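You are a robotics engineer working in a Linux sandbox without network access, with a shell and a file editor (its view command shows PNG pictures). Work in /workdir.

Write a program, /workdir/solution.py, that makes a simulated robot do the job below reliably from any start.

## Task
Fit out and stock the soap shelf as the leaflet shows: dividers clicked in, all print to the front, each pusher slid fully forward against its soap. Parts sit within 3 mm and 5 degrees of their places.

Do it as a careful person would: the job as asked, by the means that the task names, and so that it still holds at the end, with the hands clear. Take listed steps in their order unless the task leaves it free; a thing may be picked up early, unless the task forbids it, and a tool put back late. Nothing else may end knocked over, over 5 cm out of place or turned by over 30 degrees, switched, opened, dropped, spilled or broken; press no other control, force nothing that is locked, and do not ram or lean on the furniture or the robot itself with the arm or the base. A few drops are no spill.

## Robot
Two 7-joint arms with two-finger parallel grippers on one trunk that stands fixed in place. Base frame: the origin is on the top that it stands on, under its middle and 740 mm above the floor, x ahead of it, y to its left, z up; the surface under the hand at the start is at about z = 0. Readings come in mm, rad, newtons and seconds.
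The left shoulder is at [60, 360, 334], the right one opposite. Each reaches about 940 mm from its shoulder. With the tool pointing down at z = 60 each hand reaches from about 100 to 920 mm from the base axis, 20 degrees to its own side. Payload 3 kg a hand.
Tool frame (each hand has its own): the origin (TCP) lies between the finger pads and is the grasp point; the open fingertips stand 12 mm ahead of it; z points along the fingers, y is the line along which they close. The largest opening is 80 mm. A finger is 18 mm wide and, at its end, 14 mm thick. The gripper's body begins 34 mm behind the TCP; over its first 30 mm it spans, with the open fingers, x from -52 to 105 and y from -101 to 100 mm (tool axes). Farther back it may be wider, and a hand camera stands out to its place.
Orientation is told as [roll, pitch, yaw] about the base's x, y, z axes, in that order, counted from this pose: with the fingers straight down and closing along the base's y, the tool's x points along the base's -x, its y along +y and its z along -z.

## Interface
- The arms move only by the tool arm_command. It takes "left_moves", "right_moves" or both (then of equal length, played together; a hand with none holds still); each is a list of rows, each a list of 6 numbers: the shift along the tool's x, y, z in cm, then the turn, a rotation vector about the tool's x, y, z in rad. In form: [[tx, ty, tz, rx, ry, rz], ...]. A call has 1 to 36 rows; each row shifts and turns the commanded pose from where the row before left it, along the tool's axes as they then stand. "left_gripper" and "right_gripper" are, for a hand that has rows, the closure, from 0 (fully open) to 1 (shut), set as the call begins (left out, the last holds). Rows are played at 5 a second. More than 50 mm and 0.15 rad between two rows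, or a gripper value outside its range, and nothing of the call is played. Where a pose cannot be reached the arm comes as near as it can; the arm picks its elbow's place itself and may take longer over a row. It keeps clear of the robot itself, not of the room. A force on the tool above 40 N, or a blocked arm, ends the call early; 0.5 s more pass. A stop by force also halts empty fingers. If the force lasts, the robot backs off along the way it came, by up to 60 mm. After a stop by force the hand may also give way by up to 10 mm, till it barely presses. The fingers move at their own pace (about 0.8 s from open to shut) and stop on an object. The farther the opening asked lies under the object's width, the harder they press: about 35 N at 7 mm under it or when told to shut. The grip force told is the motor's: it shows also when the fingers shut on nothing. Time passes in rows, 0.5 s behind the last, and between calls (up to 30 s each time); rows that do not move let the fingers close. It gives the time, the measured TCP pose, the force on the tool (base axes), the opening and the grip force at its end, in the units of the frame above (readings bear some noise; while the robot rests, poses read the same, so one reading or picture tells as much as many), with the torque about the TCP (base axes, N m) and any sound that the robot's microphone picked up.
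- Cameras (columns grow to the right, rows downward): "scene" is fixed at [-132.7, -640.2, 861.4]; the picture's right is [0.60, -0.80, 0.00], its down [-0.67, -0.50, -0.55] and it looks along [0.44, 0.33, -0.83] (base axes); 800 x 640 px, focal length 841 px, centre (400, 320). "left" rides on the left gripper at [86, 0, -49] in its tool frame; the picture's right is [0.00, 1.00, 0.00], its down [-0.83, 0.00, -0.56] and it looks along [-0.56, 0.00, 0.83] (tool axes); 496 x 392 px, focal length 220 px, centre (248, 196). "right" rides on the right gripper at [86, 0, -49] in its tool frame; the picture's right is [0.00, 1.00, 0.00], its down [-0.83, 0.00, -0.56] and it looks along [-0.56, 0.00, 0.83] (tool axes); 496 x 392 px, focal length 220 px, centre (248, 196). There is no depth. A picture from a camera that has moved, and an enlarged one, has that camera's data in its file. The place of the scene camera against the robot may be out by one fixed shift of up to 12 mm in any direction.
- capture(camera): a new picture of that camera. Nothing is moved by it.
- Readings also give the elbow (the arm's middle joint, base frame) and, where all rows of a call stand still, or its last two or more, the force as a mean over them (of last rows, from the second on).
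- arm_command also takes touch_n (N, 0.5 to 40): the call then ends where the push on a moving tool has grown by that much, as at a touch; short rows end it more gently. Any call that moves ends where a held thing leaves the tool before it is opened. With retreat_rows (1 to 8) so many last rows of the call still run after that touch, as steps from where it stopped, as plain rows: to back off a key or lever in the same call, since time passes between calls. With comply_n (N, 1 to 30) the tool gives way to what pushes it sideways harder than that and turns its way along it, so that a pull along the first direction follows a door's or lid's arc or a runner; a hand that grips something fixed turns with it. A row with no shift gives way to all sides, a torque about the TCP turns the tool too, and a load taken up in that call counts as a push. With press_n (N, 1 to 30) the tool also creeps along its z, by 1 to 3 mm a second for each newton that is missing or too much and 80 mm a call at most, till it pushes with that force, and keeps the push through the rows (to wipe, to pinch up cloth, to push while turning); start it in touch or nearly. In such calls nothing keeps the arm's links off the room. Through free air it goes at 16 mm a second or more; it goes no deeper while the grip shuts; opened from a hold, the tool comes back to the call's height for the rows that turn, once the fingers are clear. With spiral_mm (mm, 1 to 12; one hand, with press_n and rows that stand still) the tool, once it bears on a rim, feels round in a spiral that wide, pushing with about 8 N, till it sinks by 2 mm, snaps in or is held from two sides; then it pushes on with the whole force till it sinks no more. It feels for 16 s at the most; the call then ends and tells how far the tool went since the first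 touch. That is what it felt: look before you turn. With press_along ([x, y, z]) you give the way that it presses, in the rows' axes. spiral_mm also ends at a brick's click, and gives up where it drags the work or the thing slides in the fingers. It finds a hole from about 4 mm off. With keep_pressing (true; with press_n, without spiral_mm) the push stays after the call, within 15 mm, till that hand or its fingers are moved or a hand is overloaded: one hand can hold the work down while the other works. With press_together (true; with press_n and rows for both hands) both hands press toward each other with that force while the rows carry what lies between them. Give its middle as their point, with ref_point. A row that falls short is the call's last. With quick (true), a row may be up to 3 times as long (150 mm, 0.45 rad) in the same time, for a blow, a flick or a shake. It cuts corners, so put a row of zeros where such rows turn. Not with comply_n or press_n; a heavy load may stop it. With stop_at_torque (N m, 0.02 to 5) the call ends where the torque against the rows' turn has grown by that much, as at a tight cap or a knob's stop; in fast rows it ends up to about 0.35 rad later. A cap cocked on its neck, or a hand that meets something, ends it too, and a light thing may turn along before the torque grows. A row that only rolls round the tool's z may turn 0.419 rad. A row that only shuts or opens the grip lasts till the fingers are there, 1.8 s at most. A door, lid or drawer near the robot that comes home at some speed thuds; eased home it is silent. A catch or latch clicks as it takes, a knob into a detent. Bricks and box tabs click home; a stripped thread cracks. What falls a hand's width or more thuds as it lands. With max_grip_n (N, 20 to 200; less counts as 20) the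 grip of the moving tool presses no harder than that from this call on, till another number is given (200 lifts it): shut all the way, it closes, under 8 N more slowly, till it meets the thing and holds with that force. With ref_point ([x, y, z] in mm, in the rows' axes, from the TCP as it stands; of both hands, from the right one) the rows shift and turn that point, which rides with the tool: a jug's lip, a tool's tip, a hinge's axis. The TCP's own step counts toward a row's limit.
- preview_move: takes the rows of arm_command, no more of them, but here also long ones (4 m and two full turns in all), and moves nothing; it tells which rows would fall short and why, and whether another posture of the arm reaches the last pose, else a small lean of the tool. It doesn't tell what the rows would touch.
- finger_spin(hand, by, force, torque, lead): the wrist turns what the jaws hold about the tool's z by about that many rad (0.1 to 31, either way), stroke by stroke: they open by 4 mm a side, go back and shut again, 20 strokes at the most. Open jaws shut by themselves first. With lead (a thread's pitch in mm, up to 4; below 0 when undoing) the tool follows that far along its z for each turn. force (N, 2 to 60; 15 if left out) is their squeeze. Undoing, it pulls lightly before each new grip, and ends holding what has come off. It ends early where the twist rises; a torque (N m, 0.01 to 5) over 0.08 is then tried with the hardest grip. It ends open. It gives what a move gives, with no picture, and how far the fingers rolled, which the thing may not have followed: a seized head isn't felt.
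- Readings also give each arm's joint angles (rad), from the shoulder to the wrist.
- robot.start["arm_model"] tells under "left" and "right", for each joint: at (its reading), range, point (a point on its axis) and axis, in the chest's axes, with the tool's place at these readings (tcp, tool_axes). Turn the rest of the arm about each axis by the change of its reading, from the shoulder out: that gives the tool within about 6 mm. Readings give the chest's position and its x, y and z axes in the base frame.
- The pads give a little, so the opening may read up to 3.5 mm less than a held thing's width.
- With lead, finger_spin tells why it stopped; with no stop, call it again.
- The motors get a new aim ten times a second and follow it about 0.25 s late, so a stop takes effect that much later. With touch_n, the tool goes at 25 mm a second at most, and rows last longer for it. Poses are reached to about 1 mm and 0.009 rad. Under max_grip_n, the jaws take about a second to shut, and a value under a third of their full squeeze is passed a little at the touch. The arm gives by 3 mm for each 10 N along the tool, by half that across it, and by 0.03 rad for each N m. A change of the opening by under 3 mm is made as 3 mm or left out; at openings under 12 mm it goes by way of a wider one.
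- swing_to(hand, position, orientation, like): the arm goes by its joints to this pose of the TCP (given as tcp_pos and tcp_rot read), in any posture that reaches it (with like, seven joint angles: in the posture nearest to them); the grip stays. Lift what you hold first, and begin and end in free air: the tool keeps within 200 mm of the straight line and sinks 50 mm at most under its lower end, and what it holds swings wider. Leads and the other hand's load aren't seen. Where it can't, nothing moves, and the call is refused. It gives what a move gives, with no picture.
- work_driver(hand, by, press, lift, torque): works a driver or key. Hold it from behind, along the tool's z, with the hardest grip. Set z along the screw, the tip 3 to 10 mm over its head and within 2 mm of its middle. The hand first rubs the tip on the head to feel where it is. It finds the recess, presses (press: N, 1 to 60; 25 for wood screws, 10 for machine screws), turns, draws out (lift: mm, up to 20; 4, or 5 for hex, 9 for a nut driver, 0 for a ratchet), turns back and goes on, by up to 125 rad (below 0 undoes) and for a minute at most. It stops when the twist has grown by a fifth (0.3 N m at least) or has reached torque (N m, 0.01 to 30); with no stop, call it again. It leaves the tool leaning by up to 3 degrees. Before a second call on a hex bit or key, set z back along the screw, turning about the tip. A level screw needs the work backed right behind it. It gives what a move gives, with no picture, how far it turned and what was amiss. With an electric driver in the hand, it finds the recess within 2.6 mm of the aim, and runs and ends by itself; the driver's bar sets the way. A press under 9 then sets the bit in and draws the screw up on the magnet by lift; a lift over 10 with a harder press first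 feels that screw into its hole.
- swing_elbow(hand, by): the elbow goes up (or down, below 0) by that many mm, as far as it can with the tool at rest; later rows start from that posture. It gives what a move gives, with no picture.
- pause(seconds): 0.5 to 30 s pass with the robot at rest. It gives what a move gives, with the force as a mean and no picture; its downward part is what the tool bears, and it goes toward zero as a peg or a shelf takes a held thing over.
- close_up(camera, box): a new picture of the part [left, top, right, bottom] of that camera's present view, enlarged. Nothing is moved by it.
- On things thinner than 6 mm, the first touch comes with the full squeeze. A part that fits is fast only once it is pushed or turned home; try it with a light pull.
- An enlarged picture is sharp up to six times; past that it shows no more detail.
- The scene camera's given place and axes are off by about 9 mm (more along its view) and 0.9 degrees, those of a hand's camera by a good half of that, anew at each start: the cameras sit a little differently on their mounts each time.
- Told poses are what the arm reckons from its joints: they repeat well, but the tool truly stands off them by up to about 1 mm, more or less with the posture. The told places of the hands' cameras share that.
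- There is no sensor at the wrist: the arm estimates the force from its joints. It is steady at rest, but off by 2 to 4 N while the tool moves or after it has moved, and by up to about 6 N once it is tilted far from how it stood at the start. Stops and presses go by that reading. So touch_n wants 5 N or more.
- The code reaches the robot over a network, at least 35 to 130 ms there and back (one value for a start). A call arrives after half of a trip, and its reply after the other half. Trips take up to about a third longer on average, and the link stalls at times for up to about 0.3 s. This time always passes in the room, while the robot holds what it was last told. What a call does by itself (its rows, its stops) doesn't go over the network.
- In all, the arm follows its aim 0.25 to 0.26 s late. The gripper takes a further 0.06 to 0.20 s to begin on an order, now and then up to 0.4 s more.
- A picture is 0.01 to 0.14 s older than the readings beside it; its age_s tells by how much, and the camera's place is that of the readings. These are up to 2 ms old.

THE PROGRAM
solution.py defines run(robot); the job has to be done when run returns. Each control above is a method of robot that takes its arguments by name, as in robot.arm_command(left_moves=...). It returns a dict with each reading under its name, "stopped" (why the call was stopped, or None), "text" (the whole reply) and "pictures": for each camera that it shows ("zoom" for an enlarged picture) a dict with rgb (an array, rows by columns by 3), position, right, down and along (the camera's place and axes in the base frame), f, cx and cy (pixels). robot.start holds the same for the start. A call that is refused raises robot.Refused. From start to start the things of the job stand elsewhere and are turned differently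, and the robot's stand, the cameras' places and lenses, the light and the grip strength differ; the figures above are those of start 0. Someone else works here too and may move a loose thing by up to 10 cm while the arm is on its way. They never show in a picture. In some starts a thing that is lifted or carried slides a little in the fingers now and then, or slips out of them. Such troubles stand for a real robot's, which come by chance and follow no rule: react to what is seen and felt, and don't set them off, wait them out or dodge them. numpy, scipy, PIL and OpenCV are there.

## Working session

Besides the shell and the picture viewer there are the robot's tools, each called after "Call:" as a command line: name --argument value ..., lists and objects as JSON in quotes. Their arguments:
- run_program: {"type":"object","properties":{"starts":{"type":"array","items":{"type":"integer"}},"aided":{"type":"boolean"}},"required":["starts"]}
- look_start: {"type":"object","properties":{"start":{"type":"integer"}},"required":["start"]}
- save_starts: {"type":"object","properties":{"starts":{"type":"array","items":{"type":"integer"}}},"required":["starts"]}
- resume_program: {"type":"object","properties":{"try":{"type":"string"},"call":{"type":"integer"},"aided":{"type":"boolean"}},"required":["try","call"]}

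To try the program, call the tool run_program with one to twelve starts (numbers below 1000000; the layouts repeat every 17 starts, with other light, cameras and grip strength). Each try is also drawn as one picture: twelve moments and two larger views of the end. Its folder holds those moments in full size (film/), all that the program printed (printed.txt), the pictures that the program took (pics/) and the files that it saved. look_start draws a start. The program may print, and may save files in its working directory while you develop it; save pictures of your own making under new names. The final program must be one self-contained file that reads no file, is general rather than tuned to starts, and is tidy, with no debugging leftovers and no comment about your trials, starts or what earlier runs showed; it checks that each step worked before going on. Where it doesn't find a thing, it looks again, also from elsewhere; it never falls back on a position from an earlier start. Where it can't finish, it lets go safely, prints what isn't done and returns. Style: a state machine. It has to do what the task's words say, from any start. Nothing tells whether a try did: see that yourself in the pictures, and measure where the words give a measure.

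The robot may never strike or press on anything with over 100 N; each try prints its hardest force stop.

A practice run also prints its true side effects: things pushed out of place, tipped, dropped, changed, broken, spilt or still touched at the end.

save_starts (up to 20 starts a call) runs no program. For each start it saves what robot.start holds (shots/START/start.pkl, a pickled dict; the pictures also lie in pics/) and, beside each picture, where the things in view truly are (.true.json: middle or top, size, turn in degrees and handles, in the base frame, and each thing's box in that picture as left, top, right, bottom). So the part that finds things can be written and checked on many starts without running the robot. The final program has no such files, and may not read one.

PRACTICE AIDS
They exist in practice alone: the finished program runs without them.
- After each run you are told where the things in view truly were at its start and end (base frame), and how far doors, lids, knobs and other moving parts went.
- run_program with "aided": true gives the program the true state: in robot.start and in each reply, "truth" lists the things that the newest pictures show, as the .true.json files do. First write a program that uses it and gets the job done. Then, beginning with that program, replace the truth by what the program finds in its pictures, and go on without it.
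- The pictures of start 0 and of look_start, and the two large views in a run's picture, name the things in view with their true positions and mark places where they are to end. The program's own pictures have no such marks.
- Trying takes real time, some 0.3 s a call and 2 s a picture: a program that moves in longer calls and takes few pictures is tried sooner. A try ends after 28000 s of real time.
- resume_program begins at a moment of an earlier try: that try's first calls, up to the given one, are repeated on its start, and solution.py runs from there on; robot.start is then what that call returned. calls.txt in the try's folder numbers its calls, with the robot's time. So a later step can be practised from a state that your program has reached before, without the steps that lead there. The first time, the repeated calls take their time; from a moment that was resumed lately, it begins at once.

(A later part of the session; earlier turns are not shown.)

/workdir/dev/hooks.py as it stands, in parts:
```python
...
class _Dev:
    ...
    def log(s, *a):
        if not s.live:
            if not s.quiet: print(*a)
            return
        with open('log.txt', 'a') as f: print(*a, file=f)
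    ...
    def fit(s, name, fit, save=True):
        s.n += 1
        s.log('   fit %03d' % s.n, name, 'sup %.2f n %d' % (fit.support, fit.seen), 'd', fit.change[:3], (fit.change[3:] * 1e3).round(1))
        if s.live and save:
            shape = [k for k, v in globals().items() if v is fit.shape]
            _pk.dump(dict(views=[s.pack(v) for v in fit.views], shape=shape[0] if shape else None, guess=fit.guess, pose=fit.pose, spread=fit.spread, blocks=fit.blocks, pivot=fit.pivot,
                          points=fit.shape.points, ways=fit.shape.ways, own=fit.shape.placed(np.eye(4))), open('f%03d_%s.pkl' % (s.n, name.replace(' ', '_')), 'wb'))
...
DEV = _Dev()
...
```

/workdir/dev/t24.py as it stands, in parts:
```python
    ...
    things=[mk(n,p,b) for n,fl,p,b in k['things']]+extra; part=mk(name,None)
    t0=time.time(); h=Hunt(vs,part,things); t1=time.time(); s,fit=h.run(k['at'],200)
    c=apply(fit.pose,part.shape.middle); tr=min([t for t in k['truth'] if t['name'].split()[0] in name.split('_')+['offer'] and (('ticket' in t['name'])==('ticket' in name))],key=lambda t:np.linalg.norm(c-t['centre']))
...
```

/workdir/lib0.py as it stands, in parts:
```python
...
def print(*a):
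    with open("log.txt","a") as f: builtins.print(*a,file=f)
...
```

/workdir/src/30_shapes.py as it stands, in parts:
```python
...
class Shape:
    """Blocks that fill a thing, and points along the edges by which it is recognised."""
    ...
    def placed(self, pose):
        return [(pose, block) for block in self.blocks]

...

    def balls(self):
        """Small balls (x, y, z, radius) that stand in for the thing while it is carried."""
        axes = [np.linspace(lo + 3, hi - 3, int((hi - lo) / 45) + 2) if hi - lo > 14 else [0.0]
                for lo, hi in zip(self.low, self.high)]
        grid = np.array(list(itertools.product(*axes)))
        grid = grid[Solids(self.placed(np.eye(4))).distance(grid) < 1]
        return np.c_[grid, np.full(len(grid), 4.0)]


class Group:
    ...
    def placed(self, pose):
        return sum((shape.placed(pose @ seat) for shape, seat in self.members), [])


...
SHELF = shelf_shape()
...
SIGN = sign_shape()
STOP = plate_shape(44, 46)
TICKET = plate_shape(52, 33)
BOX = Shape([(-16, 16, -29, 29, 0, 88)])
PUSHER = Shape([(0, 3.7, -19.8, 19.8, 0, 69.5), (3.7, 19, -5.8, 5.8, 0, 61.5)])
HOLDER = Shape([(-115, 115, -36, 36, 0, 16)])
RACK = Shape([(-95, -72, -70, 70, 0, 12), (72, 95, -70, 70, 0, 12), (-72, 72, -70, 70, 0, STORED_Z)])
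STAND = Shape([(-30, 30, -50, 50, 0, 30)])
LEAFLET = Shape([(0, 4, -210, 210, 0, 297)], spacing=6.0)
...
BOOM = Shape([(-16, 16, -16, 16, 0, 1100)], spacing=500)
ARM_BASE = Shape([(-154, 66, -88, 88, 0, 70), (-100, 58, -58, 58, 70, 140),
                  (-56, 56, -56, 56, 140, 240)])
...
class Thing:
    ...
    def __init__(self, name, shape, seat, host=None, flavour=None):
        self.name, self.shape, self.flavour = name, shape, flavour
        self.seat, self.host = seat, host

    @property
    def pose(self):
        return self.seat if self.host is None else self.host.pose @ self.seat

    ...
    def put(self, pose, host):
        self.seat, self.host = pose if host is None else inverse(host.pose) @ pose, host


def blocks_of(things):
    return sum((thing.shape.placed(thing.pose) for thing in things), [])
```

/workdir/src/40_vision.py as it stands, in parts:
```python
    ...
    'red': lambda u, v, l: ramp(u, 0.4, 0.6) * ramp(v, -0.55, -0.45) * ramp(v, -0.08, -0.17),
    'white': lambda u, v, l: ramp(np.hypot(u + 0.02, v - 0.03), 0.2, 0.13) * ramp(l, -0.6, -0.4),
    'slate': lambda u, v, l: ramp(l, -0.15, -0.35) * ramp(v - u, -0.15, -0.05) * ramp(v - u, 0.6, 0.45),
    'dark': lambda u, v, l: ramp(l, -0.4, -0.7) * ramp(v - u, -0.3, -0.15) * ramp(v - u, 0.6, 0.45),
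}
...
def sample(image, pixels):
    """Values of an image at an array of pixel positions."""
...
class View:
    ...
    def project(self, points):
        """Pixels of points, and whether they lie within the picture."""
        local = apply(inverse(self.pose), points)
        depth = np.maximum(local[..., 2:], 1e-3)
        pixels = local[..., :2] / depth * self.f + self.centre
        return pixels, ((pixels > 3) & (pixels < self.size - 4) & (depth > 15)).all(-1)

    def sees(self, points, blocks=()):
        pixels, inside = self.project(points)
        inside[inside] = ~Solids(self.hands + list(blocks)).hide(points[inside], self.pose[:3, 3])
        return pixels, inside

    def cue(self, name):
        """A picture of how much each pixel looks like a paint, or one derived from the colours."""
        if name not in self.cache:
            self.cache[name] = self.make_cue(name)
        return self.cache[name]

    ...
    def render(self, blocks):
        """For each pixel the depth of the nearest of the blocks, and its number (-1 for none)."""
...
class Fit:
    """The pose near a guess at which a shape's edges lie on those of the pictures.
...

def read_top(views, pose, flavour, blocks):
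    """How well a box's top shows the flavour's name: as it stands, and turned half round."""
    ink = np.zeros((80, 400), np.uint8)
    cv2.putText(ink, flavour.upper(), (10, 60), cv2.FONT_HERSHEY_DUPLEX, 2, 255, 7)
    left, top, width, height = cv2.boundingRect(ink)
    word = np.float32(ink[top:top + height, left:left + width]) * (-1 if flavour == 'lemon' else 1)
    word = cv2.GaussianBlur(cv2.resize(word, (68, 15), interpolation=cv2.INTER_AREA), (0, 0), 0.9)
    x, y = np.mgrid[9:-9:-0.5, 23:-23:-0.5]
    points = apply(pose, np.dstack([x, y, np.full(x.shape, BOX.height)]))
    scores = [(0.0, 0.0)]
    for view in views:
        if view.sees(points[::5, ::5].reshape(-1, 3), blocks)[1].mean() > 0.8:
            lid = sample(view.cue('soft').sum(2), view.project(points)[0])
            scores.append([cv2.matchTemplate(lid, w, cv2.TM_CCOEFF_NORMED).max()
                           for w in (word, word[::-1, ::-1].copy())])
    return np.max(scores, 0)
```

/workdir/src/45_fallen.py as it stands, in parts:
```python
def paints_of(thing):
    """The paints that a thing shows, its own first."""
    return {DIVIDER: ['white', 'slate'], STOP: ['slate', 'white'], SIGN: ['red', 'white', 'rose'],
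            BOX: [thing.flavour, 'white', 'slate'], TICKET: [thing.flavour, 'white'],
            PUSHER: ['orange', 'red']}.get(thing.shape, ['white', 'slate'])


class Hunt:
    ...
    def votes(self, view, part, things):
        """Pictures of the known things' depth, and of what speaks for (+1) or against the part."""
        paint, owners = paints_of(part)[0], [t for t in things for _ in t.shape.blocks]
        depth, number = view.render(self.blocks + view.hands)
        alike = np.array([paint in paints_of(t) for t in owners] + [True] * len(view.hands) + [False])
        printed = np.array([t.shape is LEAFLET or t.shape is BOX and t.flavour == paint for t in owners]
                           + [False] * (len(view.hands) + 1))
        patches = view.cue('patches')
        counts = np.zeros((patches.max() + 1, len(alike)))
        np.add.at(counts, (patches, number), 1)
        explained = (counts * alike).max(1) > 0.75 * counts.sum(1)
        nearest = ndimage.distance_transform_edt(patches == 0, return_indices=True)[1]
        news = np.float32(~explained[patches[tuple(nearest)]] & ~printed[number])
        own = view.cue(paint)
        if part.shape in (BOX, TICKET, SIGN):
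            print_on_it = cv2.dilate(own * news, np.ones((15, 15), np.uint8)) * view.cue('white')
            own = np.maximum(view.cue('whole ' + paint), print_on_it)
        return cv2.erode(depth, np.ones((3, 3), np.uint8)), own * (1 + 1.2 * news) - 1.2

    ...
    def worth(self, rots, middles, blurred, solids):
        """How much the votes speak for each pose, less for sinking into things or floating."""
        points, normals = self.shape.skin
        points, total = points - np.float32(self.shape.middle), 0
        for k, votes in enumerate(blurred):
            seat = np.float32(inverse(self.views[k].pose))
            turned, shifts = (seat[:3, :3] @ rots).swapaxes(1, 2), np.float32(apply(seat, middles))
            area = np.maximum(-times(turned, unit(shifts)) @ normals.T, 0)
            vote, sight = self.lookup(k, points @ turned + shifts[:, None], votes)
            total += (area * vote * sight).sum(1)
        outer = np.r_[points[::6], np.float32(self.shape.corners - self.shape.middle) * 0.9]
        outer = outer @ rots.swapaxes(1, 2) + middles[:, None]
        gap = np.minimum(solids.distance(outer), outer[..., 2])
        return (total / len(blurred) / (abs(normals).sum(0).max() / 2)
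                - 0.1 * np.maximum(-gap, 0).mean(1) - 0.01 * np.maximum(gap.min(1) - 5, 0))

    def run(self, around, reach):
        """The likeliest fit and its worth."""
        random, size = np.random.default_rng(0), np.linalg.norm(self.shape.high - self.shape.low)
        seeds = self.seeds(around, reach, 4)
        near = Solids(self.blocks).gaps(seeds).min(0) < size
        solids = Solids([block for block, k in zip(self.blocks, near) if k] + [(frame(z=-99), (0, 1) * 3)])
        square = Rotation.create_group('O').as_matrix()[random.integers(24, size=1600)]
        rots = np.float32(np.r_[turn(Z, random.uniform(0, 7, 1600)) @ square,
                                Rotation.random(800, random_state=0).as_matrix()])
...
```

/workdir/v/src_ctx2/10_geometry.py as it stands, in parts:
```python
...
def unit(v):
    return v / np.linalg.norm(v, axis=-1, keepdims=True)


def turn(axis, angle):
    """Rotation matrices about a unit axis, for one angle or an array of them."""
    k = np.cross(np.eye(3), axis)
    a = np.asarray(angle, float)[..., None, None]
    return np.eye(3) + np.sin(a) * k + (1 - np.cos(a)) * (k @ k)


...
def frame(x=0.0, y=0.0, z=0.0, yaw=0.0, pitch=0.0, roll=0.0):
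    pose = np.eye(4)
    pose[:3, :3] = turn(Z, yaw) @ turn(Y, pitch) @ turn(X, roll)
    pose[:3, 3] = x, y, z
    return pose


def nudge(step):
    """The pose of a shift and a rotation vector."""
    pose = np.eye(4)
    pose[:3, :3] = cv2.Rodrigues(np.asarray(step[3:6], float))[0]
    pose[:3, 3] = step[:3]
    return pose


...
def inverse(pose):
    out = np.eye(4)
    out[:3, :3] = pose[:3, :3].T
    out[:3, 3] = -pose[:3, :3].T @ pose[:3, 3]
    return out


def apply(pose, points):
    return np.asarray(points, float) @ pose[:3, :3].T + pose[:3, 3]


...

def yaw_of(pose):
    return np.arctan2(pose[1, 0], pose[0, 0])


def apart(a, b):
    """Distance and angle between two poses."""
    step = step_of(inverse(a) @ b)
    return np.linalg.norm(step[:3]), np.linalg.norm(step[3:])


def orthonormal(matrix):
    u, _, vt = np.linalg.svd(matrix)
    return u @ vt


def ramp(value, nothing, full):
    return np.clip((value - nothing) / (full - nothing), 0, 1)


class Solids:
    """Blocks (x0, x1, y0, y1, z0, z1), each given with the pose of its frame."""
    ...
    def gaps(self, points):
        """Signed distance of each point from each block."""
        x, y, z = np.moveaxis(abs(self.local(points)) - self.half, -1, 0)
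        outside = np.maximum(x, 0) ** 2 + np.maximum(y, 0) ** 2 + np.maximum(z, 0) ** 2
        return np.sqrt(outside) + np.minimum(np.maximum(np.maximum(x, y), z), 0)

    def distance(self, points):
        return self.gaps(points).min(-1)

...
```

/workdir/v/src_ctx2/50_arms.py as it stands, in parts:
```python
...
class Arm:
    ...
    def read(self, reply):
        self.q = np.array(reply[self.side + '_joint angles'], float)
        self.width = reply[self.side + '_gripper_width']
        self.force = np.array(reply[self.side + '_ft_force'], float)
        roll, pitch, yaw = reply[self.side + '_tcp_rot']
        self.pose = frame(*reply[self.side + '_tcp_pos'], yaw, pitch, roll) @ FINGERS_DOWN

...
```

View /workdir/v/a.png

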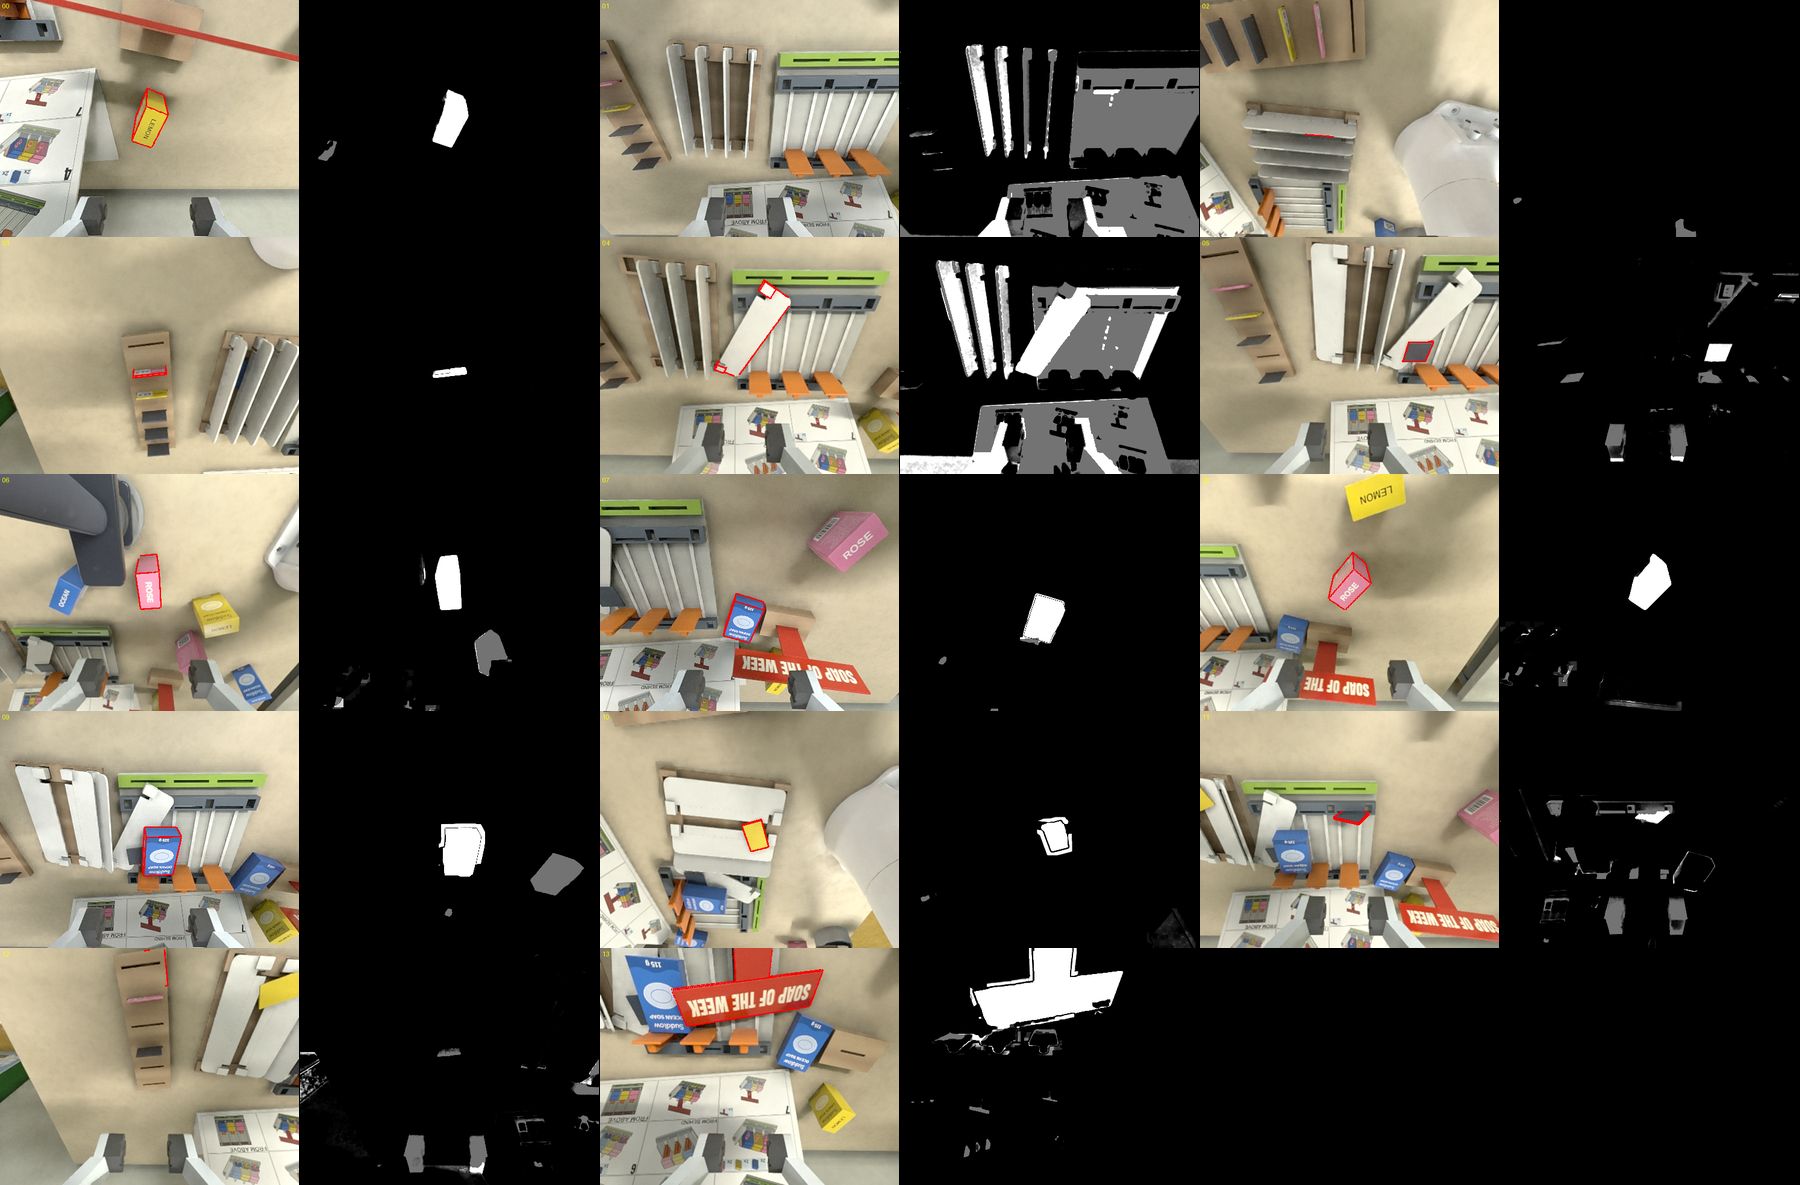

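```bash
cd /workdir
python3 - <<'E'
p='src/10_geometry.py'; s=open(p).read()
s=s.replace('''def yaw_of(pose):
    return np.arctan2(pose[1, 0], pose[0, 0])
''','''def yaw_of(pose):
    return np.arctan2(pose[1, 0], pose[0, 0])


def angles_of(pose):
    """Roll, pitch and yaw."""
    yaw = yaw_of(pose)
    rest = turn(Z, -yaw) @ pose[:3, :3]
    return [np.arctan2(-rest[1, 2], rest[1, 1]), np.arctan2(-rest[2, 0], rest[0, 0]), yaw]


def on_table(pose):
    return frame(*pose[:2, 3], 0, yaw_of(pose))


def upright(pose):
    return pose[2, 2] > 0.998
''')
open(p,'w').write(s)

p='src/30_shapes.py'; s=open(p).read()
s=s.replace('''    def balls(self):
        """Small balls''','''    def foot(self, pose):
        """The height of the lowest point."""
        return apply(pose, self.hull)[:, 2].min()

    def flips(self, *axes):
        """The half turns about these axes through the middle, after no turn at all."""
        return [np.eye(4)] + [frame(*self.middle) @ nudge(np.r_[0, 0, 0, np.pi * axis])
                              @ frame(*-self.middle) for axis in axes]

    def balls(self):
        """Small balls''')
s=s.replace('''        self.seat, self.host = seat, host

    @property''','''        self.seat, self.host = seat, host
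        self.flips = shape.flips()     # the turns by which its pose may still be mistaken
        self.last_seen = []            # where it was before it went missing

    @property''')
s=s.replace('''        self.seat, self.host = pose if host is None else inverse(host.pose) @ pose, host
''','''        self.seat, self.host = pose if host is None else inverse(host.pose) @ pose, host

    def middle(self):
        return apply(self.pose, self.shape.middle)

    def corners(self, margin):
        """The corners of a box that is so much larger than the thing."""
        corners = self.shape.corners
        return apply(self.pose, corners + margin * np.sign(corners - self.shape.middle))
''')
s+='''

def gap(shape, poses, posed_shapes):
    """The least gap between a shape, at any of these poses, and other shapes."""
    solids = Solids(sum((other.placed(pose) for other, pose in posed_shapes), []))
    edges = np.concatenate([apply(pose, other.hull) for other, pose in posed_shapes])
    own, least = Solids(shape.placed(np.eye(4))), np.inf
    for pose in poses:
        local = apply(inverse(pose), edges)
        local = local[((local > shape.low - 15) & (local < shape.high + 15)).all(1)]
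        least = min(least, solids.distance(apply(pose, shape.hull)).min(),
                    own.distance(local).min(initial=np.inf))
    return least
'''
open(p,'w').write(s)

p='src/40_vision.py'; s=open(p).read()
i=s.index('\n\ndef read_top')
s=s[:i]+'''
FRONT = frame(pitch=-np.pi / 2)
PRINTS = {   # the middle of the telling part of the print, facing along z, and its half sizes
    BOX: (frame(z=BOX.height), 9, 23),
    TICKET: (frame(-1.5, -13, 22) @ FRONT, 8, 10.5),
    SIGN: (frame(-1.5, 0, 129) @ FRONT, 11, 80),
}


def word_picture(flavour):
    ink = np.zeros((80, 400), np.uint8)
    cv2.putText(ink, flavour.upper(), (10, 60), cv2.FONT_HERSHEY_DUPLEX, 2, 255, 7)
    left, top, width, height = cv2.boundingRect(ink)
    word = np.float32(ink[top:top + height, left:left + width]) * (-1 if flavour == 'lemon' else 1)
    return cv2.GaussianBlur(cv2.resize(word, (68, 15), interpolation=cv2.INTER_AREA), (0, 0), 0.9)


def read_print(views, part, pose, blocks):
    """How well the pictures show a part's print as it would be at this pose; NaN if out of sight.

    A box is known by the name on its top, a ticket by its white label, the sign by its letters.
    """
    middle, height, width = PRINTS[part.shape]
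    face, scores = pose @ middle, []
    x, y = np.mgrid[height:-height:-0.5, width:-width:-0.5]
    points = apply(face, np.dstack([x, y, 0 * x]))
    for view in views:
        slant = unit(view.pose[:3, 3] - face[:3, 3]) @ face[:3, 2]
        if slant > 0.3 and view.sees(points[::5, ::5].reshape(-1, 3), blocks)[1].mean() > 0.8:
            pixels = view.project(points)[0]
            if part.shape is BOX:
                lid = sample(view.cue('soft').sum(2), pixels)
                scores.append(cv2.matchTemplate(lid, word_picture(part.flavour),
                                                cv2.TM_CCOEFF_NORMED).max())
            else:
                pale = sample(view.cue('pale'), pixels).mean()
                scores.append(min(1.0, pale * (3 if part.shape is SIGN else 1.3)))
    return max(scores, default=np.nan)
'''
s=s.replace("""    'white': lambda u, v, l: ramp(np.hypot(u + 0.02, v - 0.03), 0.2, 0.13) * ramp(l, -0.6, -0.4),
""","""    'white': lambda u, v, l: ramp(np.hypot(u + 0.02, v - 0.03), 0.2, 0.13) * ramp(l, -0.6, -0.4),
    'pale': lambda u, v, l: ramp(np.hypot(u, v + 0.03), 0.3, 0.2) * ramp(l, -1.0, -0.8),
""")
open(p,'w').write(s)

p='src/45_fallen.py'; s=open(p).read()
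s=s.replace('''            PUSHER: ['orange', 'red']}.get(thing.shape, ['white', 'slate'])''','''            PUSHER: ['orange', 'red'], RACK: [], HOLDER: [], STAND: []
            }.get(thing.shape, ['white', 'slate'])''')
i=s.index('        paint, owners ='); j=s.index('        nearest = ')
s=s[:i]+'''        paint, owners = paints_of(part)[0], [t for t in things for _ in t.shape.blocks]
        depth, number = view.render(self.blocks + view.hands)
        hands = len(view.hands)
        alike = [paint in paints_of(t) for t in owners] + [True] * hands + [False]
        printed = [t.shape is LEAFLET or t.shape is BOX and t.flavour == paint for t in owners]
        printed = np.array(printed + [False] * (hands + 1))
        surface = np.array([k + 1 if t.shape is SHELF else 0 for k, t in enumerate(owners)]
                           + [0] * (hands + 1))
        patches = view.cue('patches')
        counts = np.zeros((patches.max() + 1, len(surface)))
        np.add.at(counts, (patches, surface[number]), np.array(alike)[number])
        explained = counts.max(1) > 0.75 * np.bincount(patches.ravel())
'''+s[j:]
i=s.index('    def run(self')
s=s[:i]+'''    def roam(self, seeds, solids):
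        """Poses that start in all attitudes at the seeds and improve by ever smaller random steps."""
        random, size = np.random.default_rng(0), np.linalg.norm(self.shape.high - self.shape.low)
        square = Rotation.create_group('O').as_matrix()[random.integers(24, size=1600)]
        rots = np.float32(np.r_[turn(Z, random.uniform(0, 7, 1600)) @ square,
                                Rotation.from_quat(random.normal(size=(800, 4))).as_matrix()])
        middles = np.float32(seeds[random.integers(len(seeds), size=2400)]
                             + random.normal(0, size / 8, (2400, 3)) * (1, 1, 0.3))
        for scale in (1, 0.8, 0.6, 0.45, 0.3, 0.2, 0.15, 0.1, 0.05, 0.03):
            keep, brood = int(4 + 66 * scale), int(min(30 / scale, 100))
            blurred = self.blurred(4 * scale, seeds[0])
            best = np.argsort(-self.worth(rots, middles, blurred, solids))[:keep]
            noise = random.normal(0, scale, (keep * brood, 6)) * (random.random((keep * brood, 6)) < 0.5)
            noise[::brood] = 0
            turns = np.float32(Rotation.from_rotvec(noise[:, 3:] * 0.35).as_matrix())
            rots = turns @ rots[best].repeat(brood, 0)
            middles = middles[best].repeat(brood, 0) + np.float32(noise[:, :3] * size / 7)
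            worth = self.worth(rots, middles, blurred, solids).reshape(keep, brood)
            best = worth.argmax(1) + brood * np.arange(keep)
            rots, middles = rots[best], middles[best]
        poses = np.tile(np.eye(4), (len(rots), 1, 1))
        poses[:, :3, :3], poses[:, :3, 3] = orthonormal(np.float64(rots)), middles
        return list(poses @ frame(*-self.shape.middle))

    def run(self, around, reach, guesses):
        """The likeliest pose near a point or at one of the guesses, or None if none is likely."""
        shape, seeds = self.shape, self.seeds(around, reach, 4)
        spots = np.array([*seeds, *(pose[:3, 3] for pose in guesses)])
        near = Solids(self.blocks).gaps(spots).min(0) < np.linalg.norm(shape.high - shape.low)
        solids = Solids([TABLE] + list(itertools.compress(self.blocks, near)))
        poses = self.roam(seeds, solids)
        if shape is STOP:
            poses += [pose @ frame(y=23, z=23, roll=np.pi / 2) for pose in poses[:2]]
        fits = [Fit(self.views, shape, pose, (5, 5, 5, 0.12, 0.12, 0.12), self.blocks, shape.middle)
                for pose in poses + guesses]
        poses = np.float32([fit.pose @ frame(*shape.middle) for fit in fits])
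        worth = self.worth(poses[:, :3, :3], poses[:, :3, 3], self.blurred(0.3, seeds[0]), solids)
        support = np.array([fit.support for fit in fits])
        best = (worth + support * ramp(worth, 0, 0.1)).argmax()
        DEV.log('   hunt', [(round(float(s), 2), round(float(f), 2)) for s, f in zip(worth, support)])  # dev
        DEV.fit('hunt', fits[best])  # dev
        return fits[best].pose if worth[best] > 0.06 and support[best] > 0.55 else None
'''
open(p,'w').write(s)

p='src/30_shapes.py'; s=open(p).read()
s=s.replace('''ARM_BASE = Shape(''','''TABLE = frame(), (-300, 800, -900, 900, -50, 0)
ARM_BASE = Shape(''')
open(p,'w').write(s)

p='dev/t24.py'; s=open(p).read()
s=s.replace("s,fit=h.run(k['at'],200)","pose=h.run(k['at'],200,[])\n    if pose is None: print(key,'NONE'); continue\n    fit=Fit(vs,part.shape,pose,(.1,.1,.1,0,0,0),h.blocks); s=0")
open(p,'w').write(s)
E
cd dev; python3 t24.py 023 | grep -v fit
```

```text
   hunt [(0.36, 0.9), (0.36, 0.9), (0.36, 0.9), (0.36, 0.91), (0.36, 0.9)]
00 lemon_soap 0.2s 1.6s score 0.00 sup 0.90 err [0.08 0.01 0.85] tilt 0 0
   hunt [(0.26, 0.95), (0.32, 0.78), (0.12, 0.52), (0.14, 0.5), (0.27, 0.75)]
01 divider 0.2s 1.9s score 0.00 sup 0.95 err [-0.57  0.1   1.09] tilt 0 0
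   hunt [(0.13, 0.97), (0.13, 0.97), (0.12, 0.97), (0.13, 0.95), (0.13, 0.97)]
02 ocean_ticket 0.1s 0.8s score 0.00 sup 0.97 err [ 0.37 -0.57  1.7 ] tilt 93 90
   hunt [(0.05, 0.87), (0.04, 0.86), (0.03, 0.89), (0.11, 0.57), (0.06, 0.78)]
03 rose_ticket 0.2s 1.1s score 0.00 sup 0.56 err [0.65 0.4  9.24] tilt 174 0
   hunt [(0.85, 0.93), (0.85, 0.93), (0.85, 0.93), (0.85, 0.93), (0.85, 0.93)]
04 divider 0.1s 1.8s score 0.00 sup 0.93 err [-0.59  0.7   0.86] tilt 95 96
   hunt [(0.56, 0.93), (0.56, 0.92), (0.57, 0.92), (0.55, 0.94), (0.56, 0.92), (0.57, 0.88), (0.58, 0.89)]
05 front_stop 0.1s 1.3s score 0.00 sup 0.95 err [ 1.53  0.53 -0.96] tilt 88 88
   hunt [(0.72, 0.91), (0.72, 0.91), (0.72, 0.91), (0.72, 0.91), (0.72, 0.91)]
06 rose_soap 0.2s 1.2s score 0.00 sup 0.91 err [-0.39 -0.06  0.79] tilt 180 0
   hunt [(0.87, 0.9), (0.88, 0.9), (0.88, 0.9), (0.88, 0.9), (0.88, 0.9)]
07 ocean_soap 0.2s 1.4s score 0.00 sup 0.90 err [-0.26  0.37  0.93] tilt 91 90
   hunt [(0.82, 0.96), (0.82, 0.96), (0.82, 0.96), (0.82, 0.96), (0.82, 0.96)]
08 rose_soap 0.2s 1.3s score 0.00 sup 0.96 err [-0.35  0.1   0.73] tilt 180 0
   hunt [(0.77, 0.98), (0.77, 0.97), (0.77, 0.97), (0.77, 0.97), (0.77, 0.97)]
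09 ocean_soap 0.1s 1.3s score 0.00 sup 0.97 err [ 0.23 -0.38  1.05] tilt 94 94
   hunt [(0.73, 0.93), (0.74, 0.93), (0.73, 0.93), (0.73, 0.93), (0.73, 0.93)]
10 lemon_ticket 0.1s 0.7s score 0.00 sup 0.93 err [ 0.11 -0.32 -0.81] tilt 89 89
   hunt [(0.19, 0.76), (0.19, 0.76), (0.19, 0.8), (0.19, 0.77), (0.17, 0.72), (0.12, 0.76), (0.11, 0.77)]
11 front_stop 0.2s 1.3s score 0.00 sup 0.79 err [0.48 0.01 0.61] tilt 154 28
   hunt [(-0.13, 0.52), (-0.13, 0.62), (-0.14, 0.64), (-0.22, 0.68), (-0.12, 0.5), (-0.12, 0.57), (-0.17, 0.75)]
12 NONE
   hunt [(0.47, 0.86), (0.48, 0.8), (0.41, 0.47), (0.41, 0.48), (0.35, 0.35)]
13 sign 0.2s 1.8s score 0.00 sup 0.87 err [1.71 0.75 0.07] tilt 115 115
```

```bash
cd /workdir; sed -i 's/- 0.1 \* np.maximum(-gap, 0).mean(1)/- 0.03 * np.clip(-gap, 0, 3).mean(1)/' src/45_fallen.py; cd dev; python3 t24.py 023 03 | grep -v fit; sed -i "s/if pose is None: print(key,'NONE'); continue/if pose is None: print(key,'NONE'); pose=frame(*k['at'])/" t24.py;  python3 t24.py 023 12 | grep -v fit
```

```text
   hunt [(0.2, 0.9), (0.2, 0.9), (0.2, 0.89), (0.2, 0.89), (0.2, 0.89)]
03 rose_ticket 0.2s 1.3s score 0.00 sup 0.89 err [-0.37  0.23  0.02] tilt 179 0
   hunt [(-0.04, 0.68), (-0.04, 0.82), (-0.08, 0.0), (-0.04, 0.0), (-0.04, 0.0), (-0.04, 0.48), (-0.04, 0.78)]
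12 NONE
12 front_stop 0.2s 1.2s score 0.00 sup 0.59 err [-0.59  0.52 -4.  ] tilt 0 0
```

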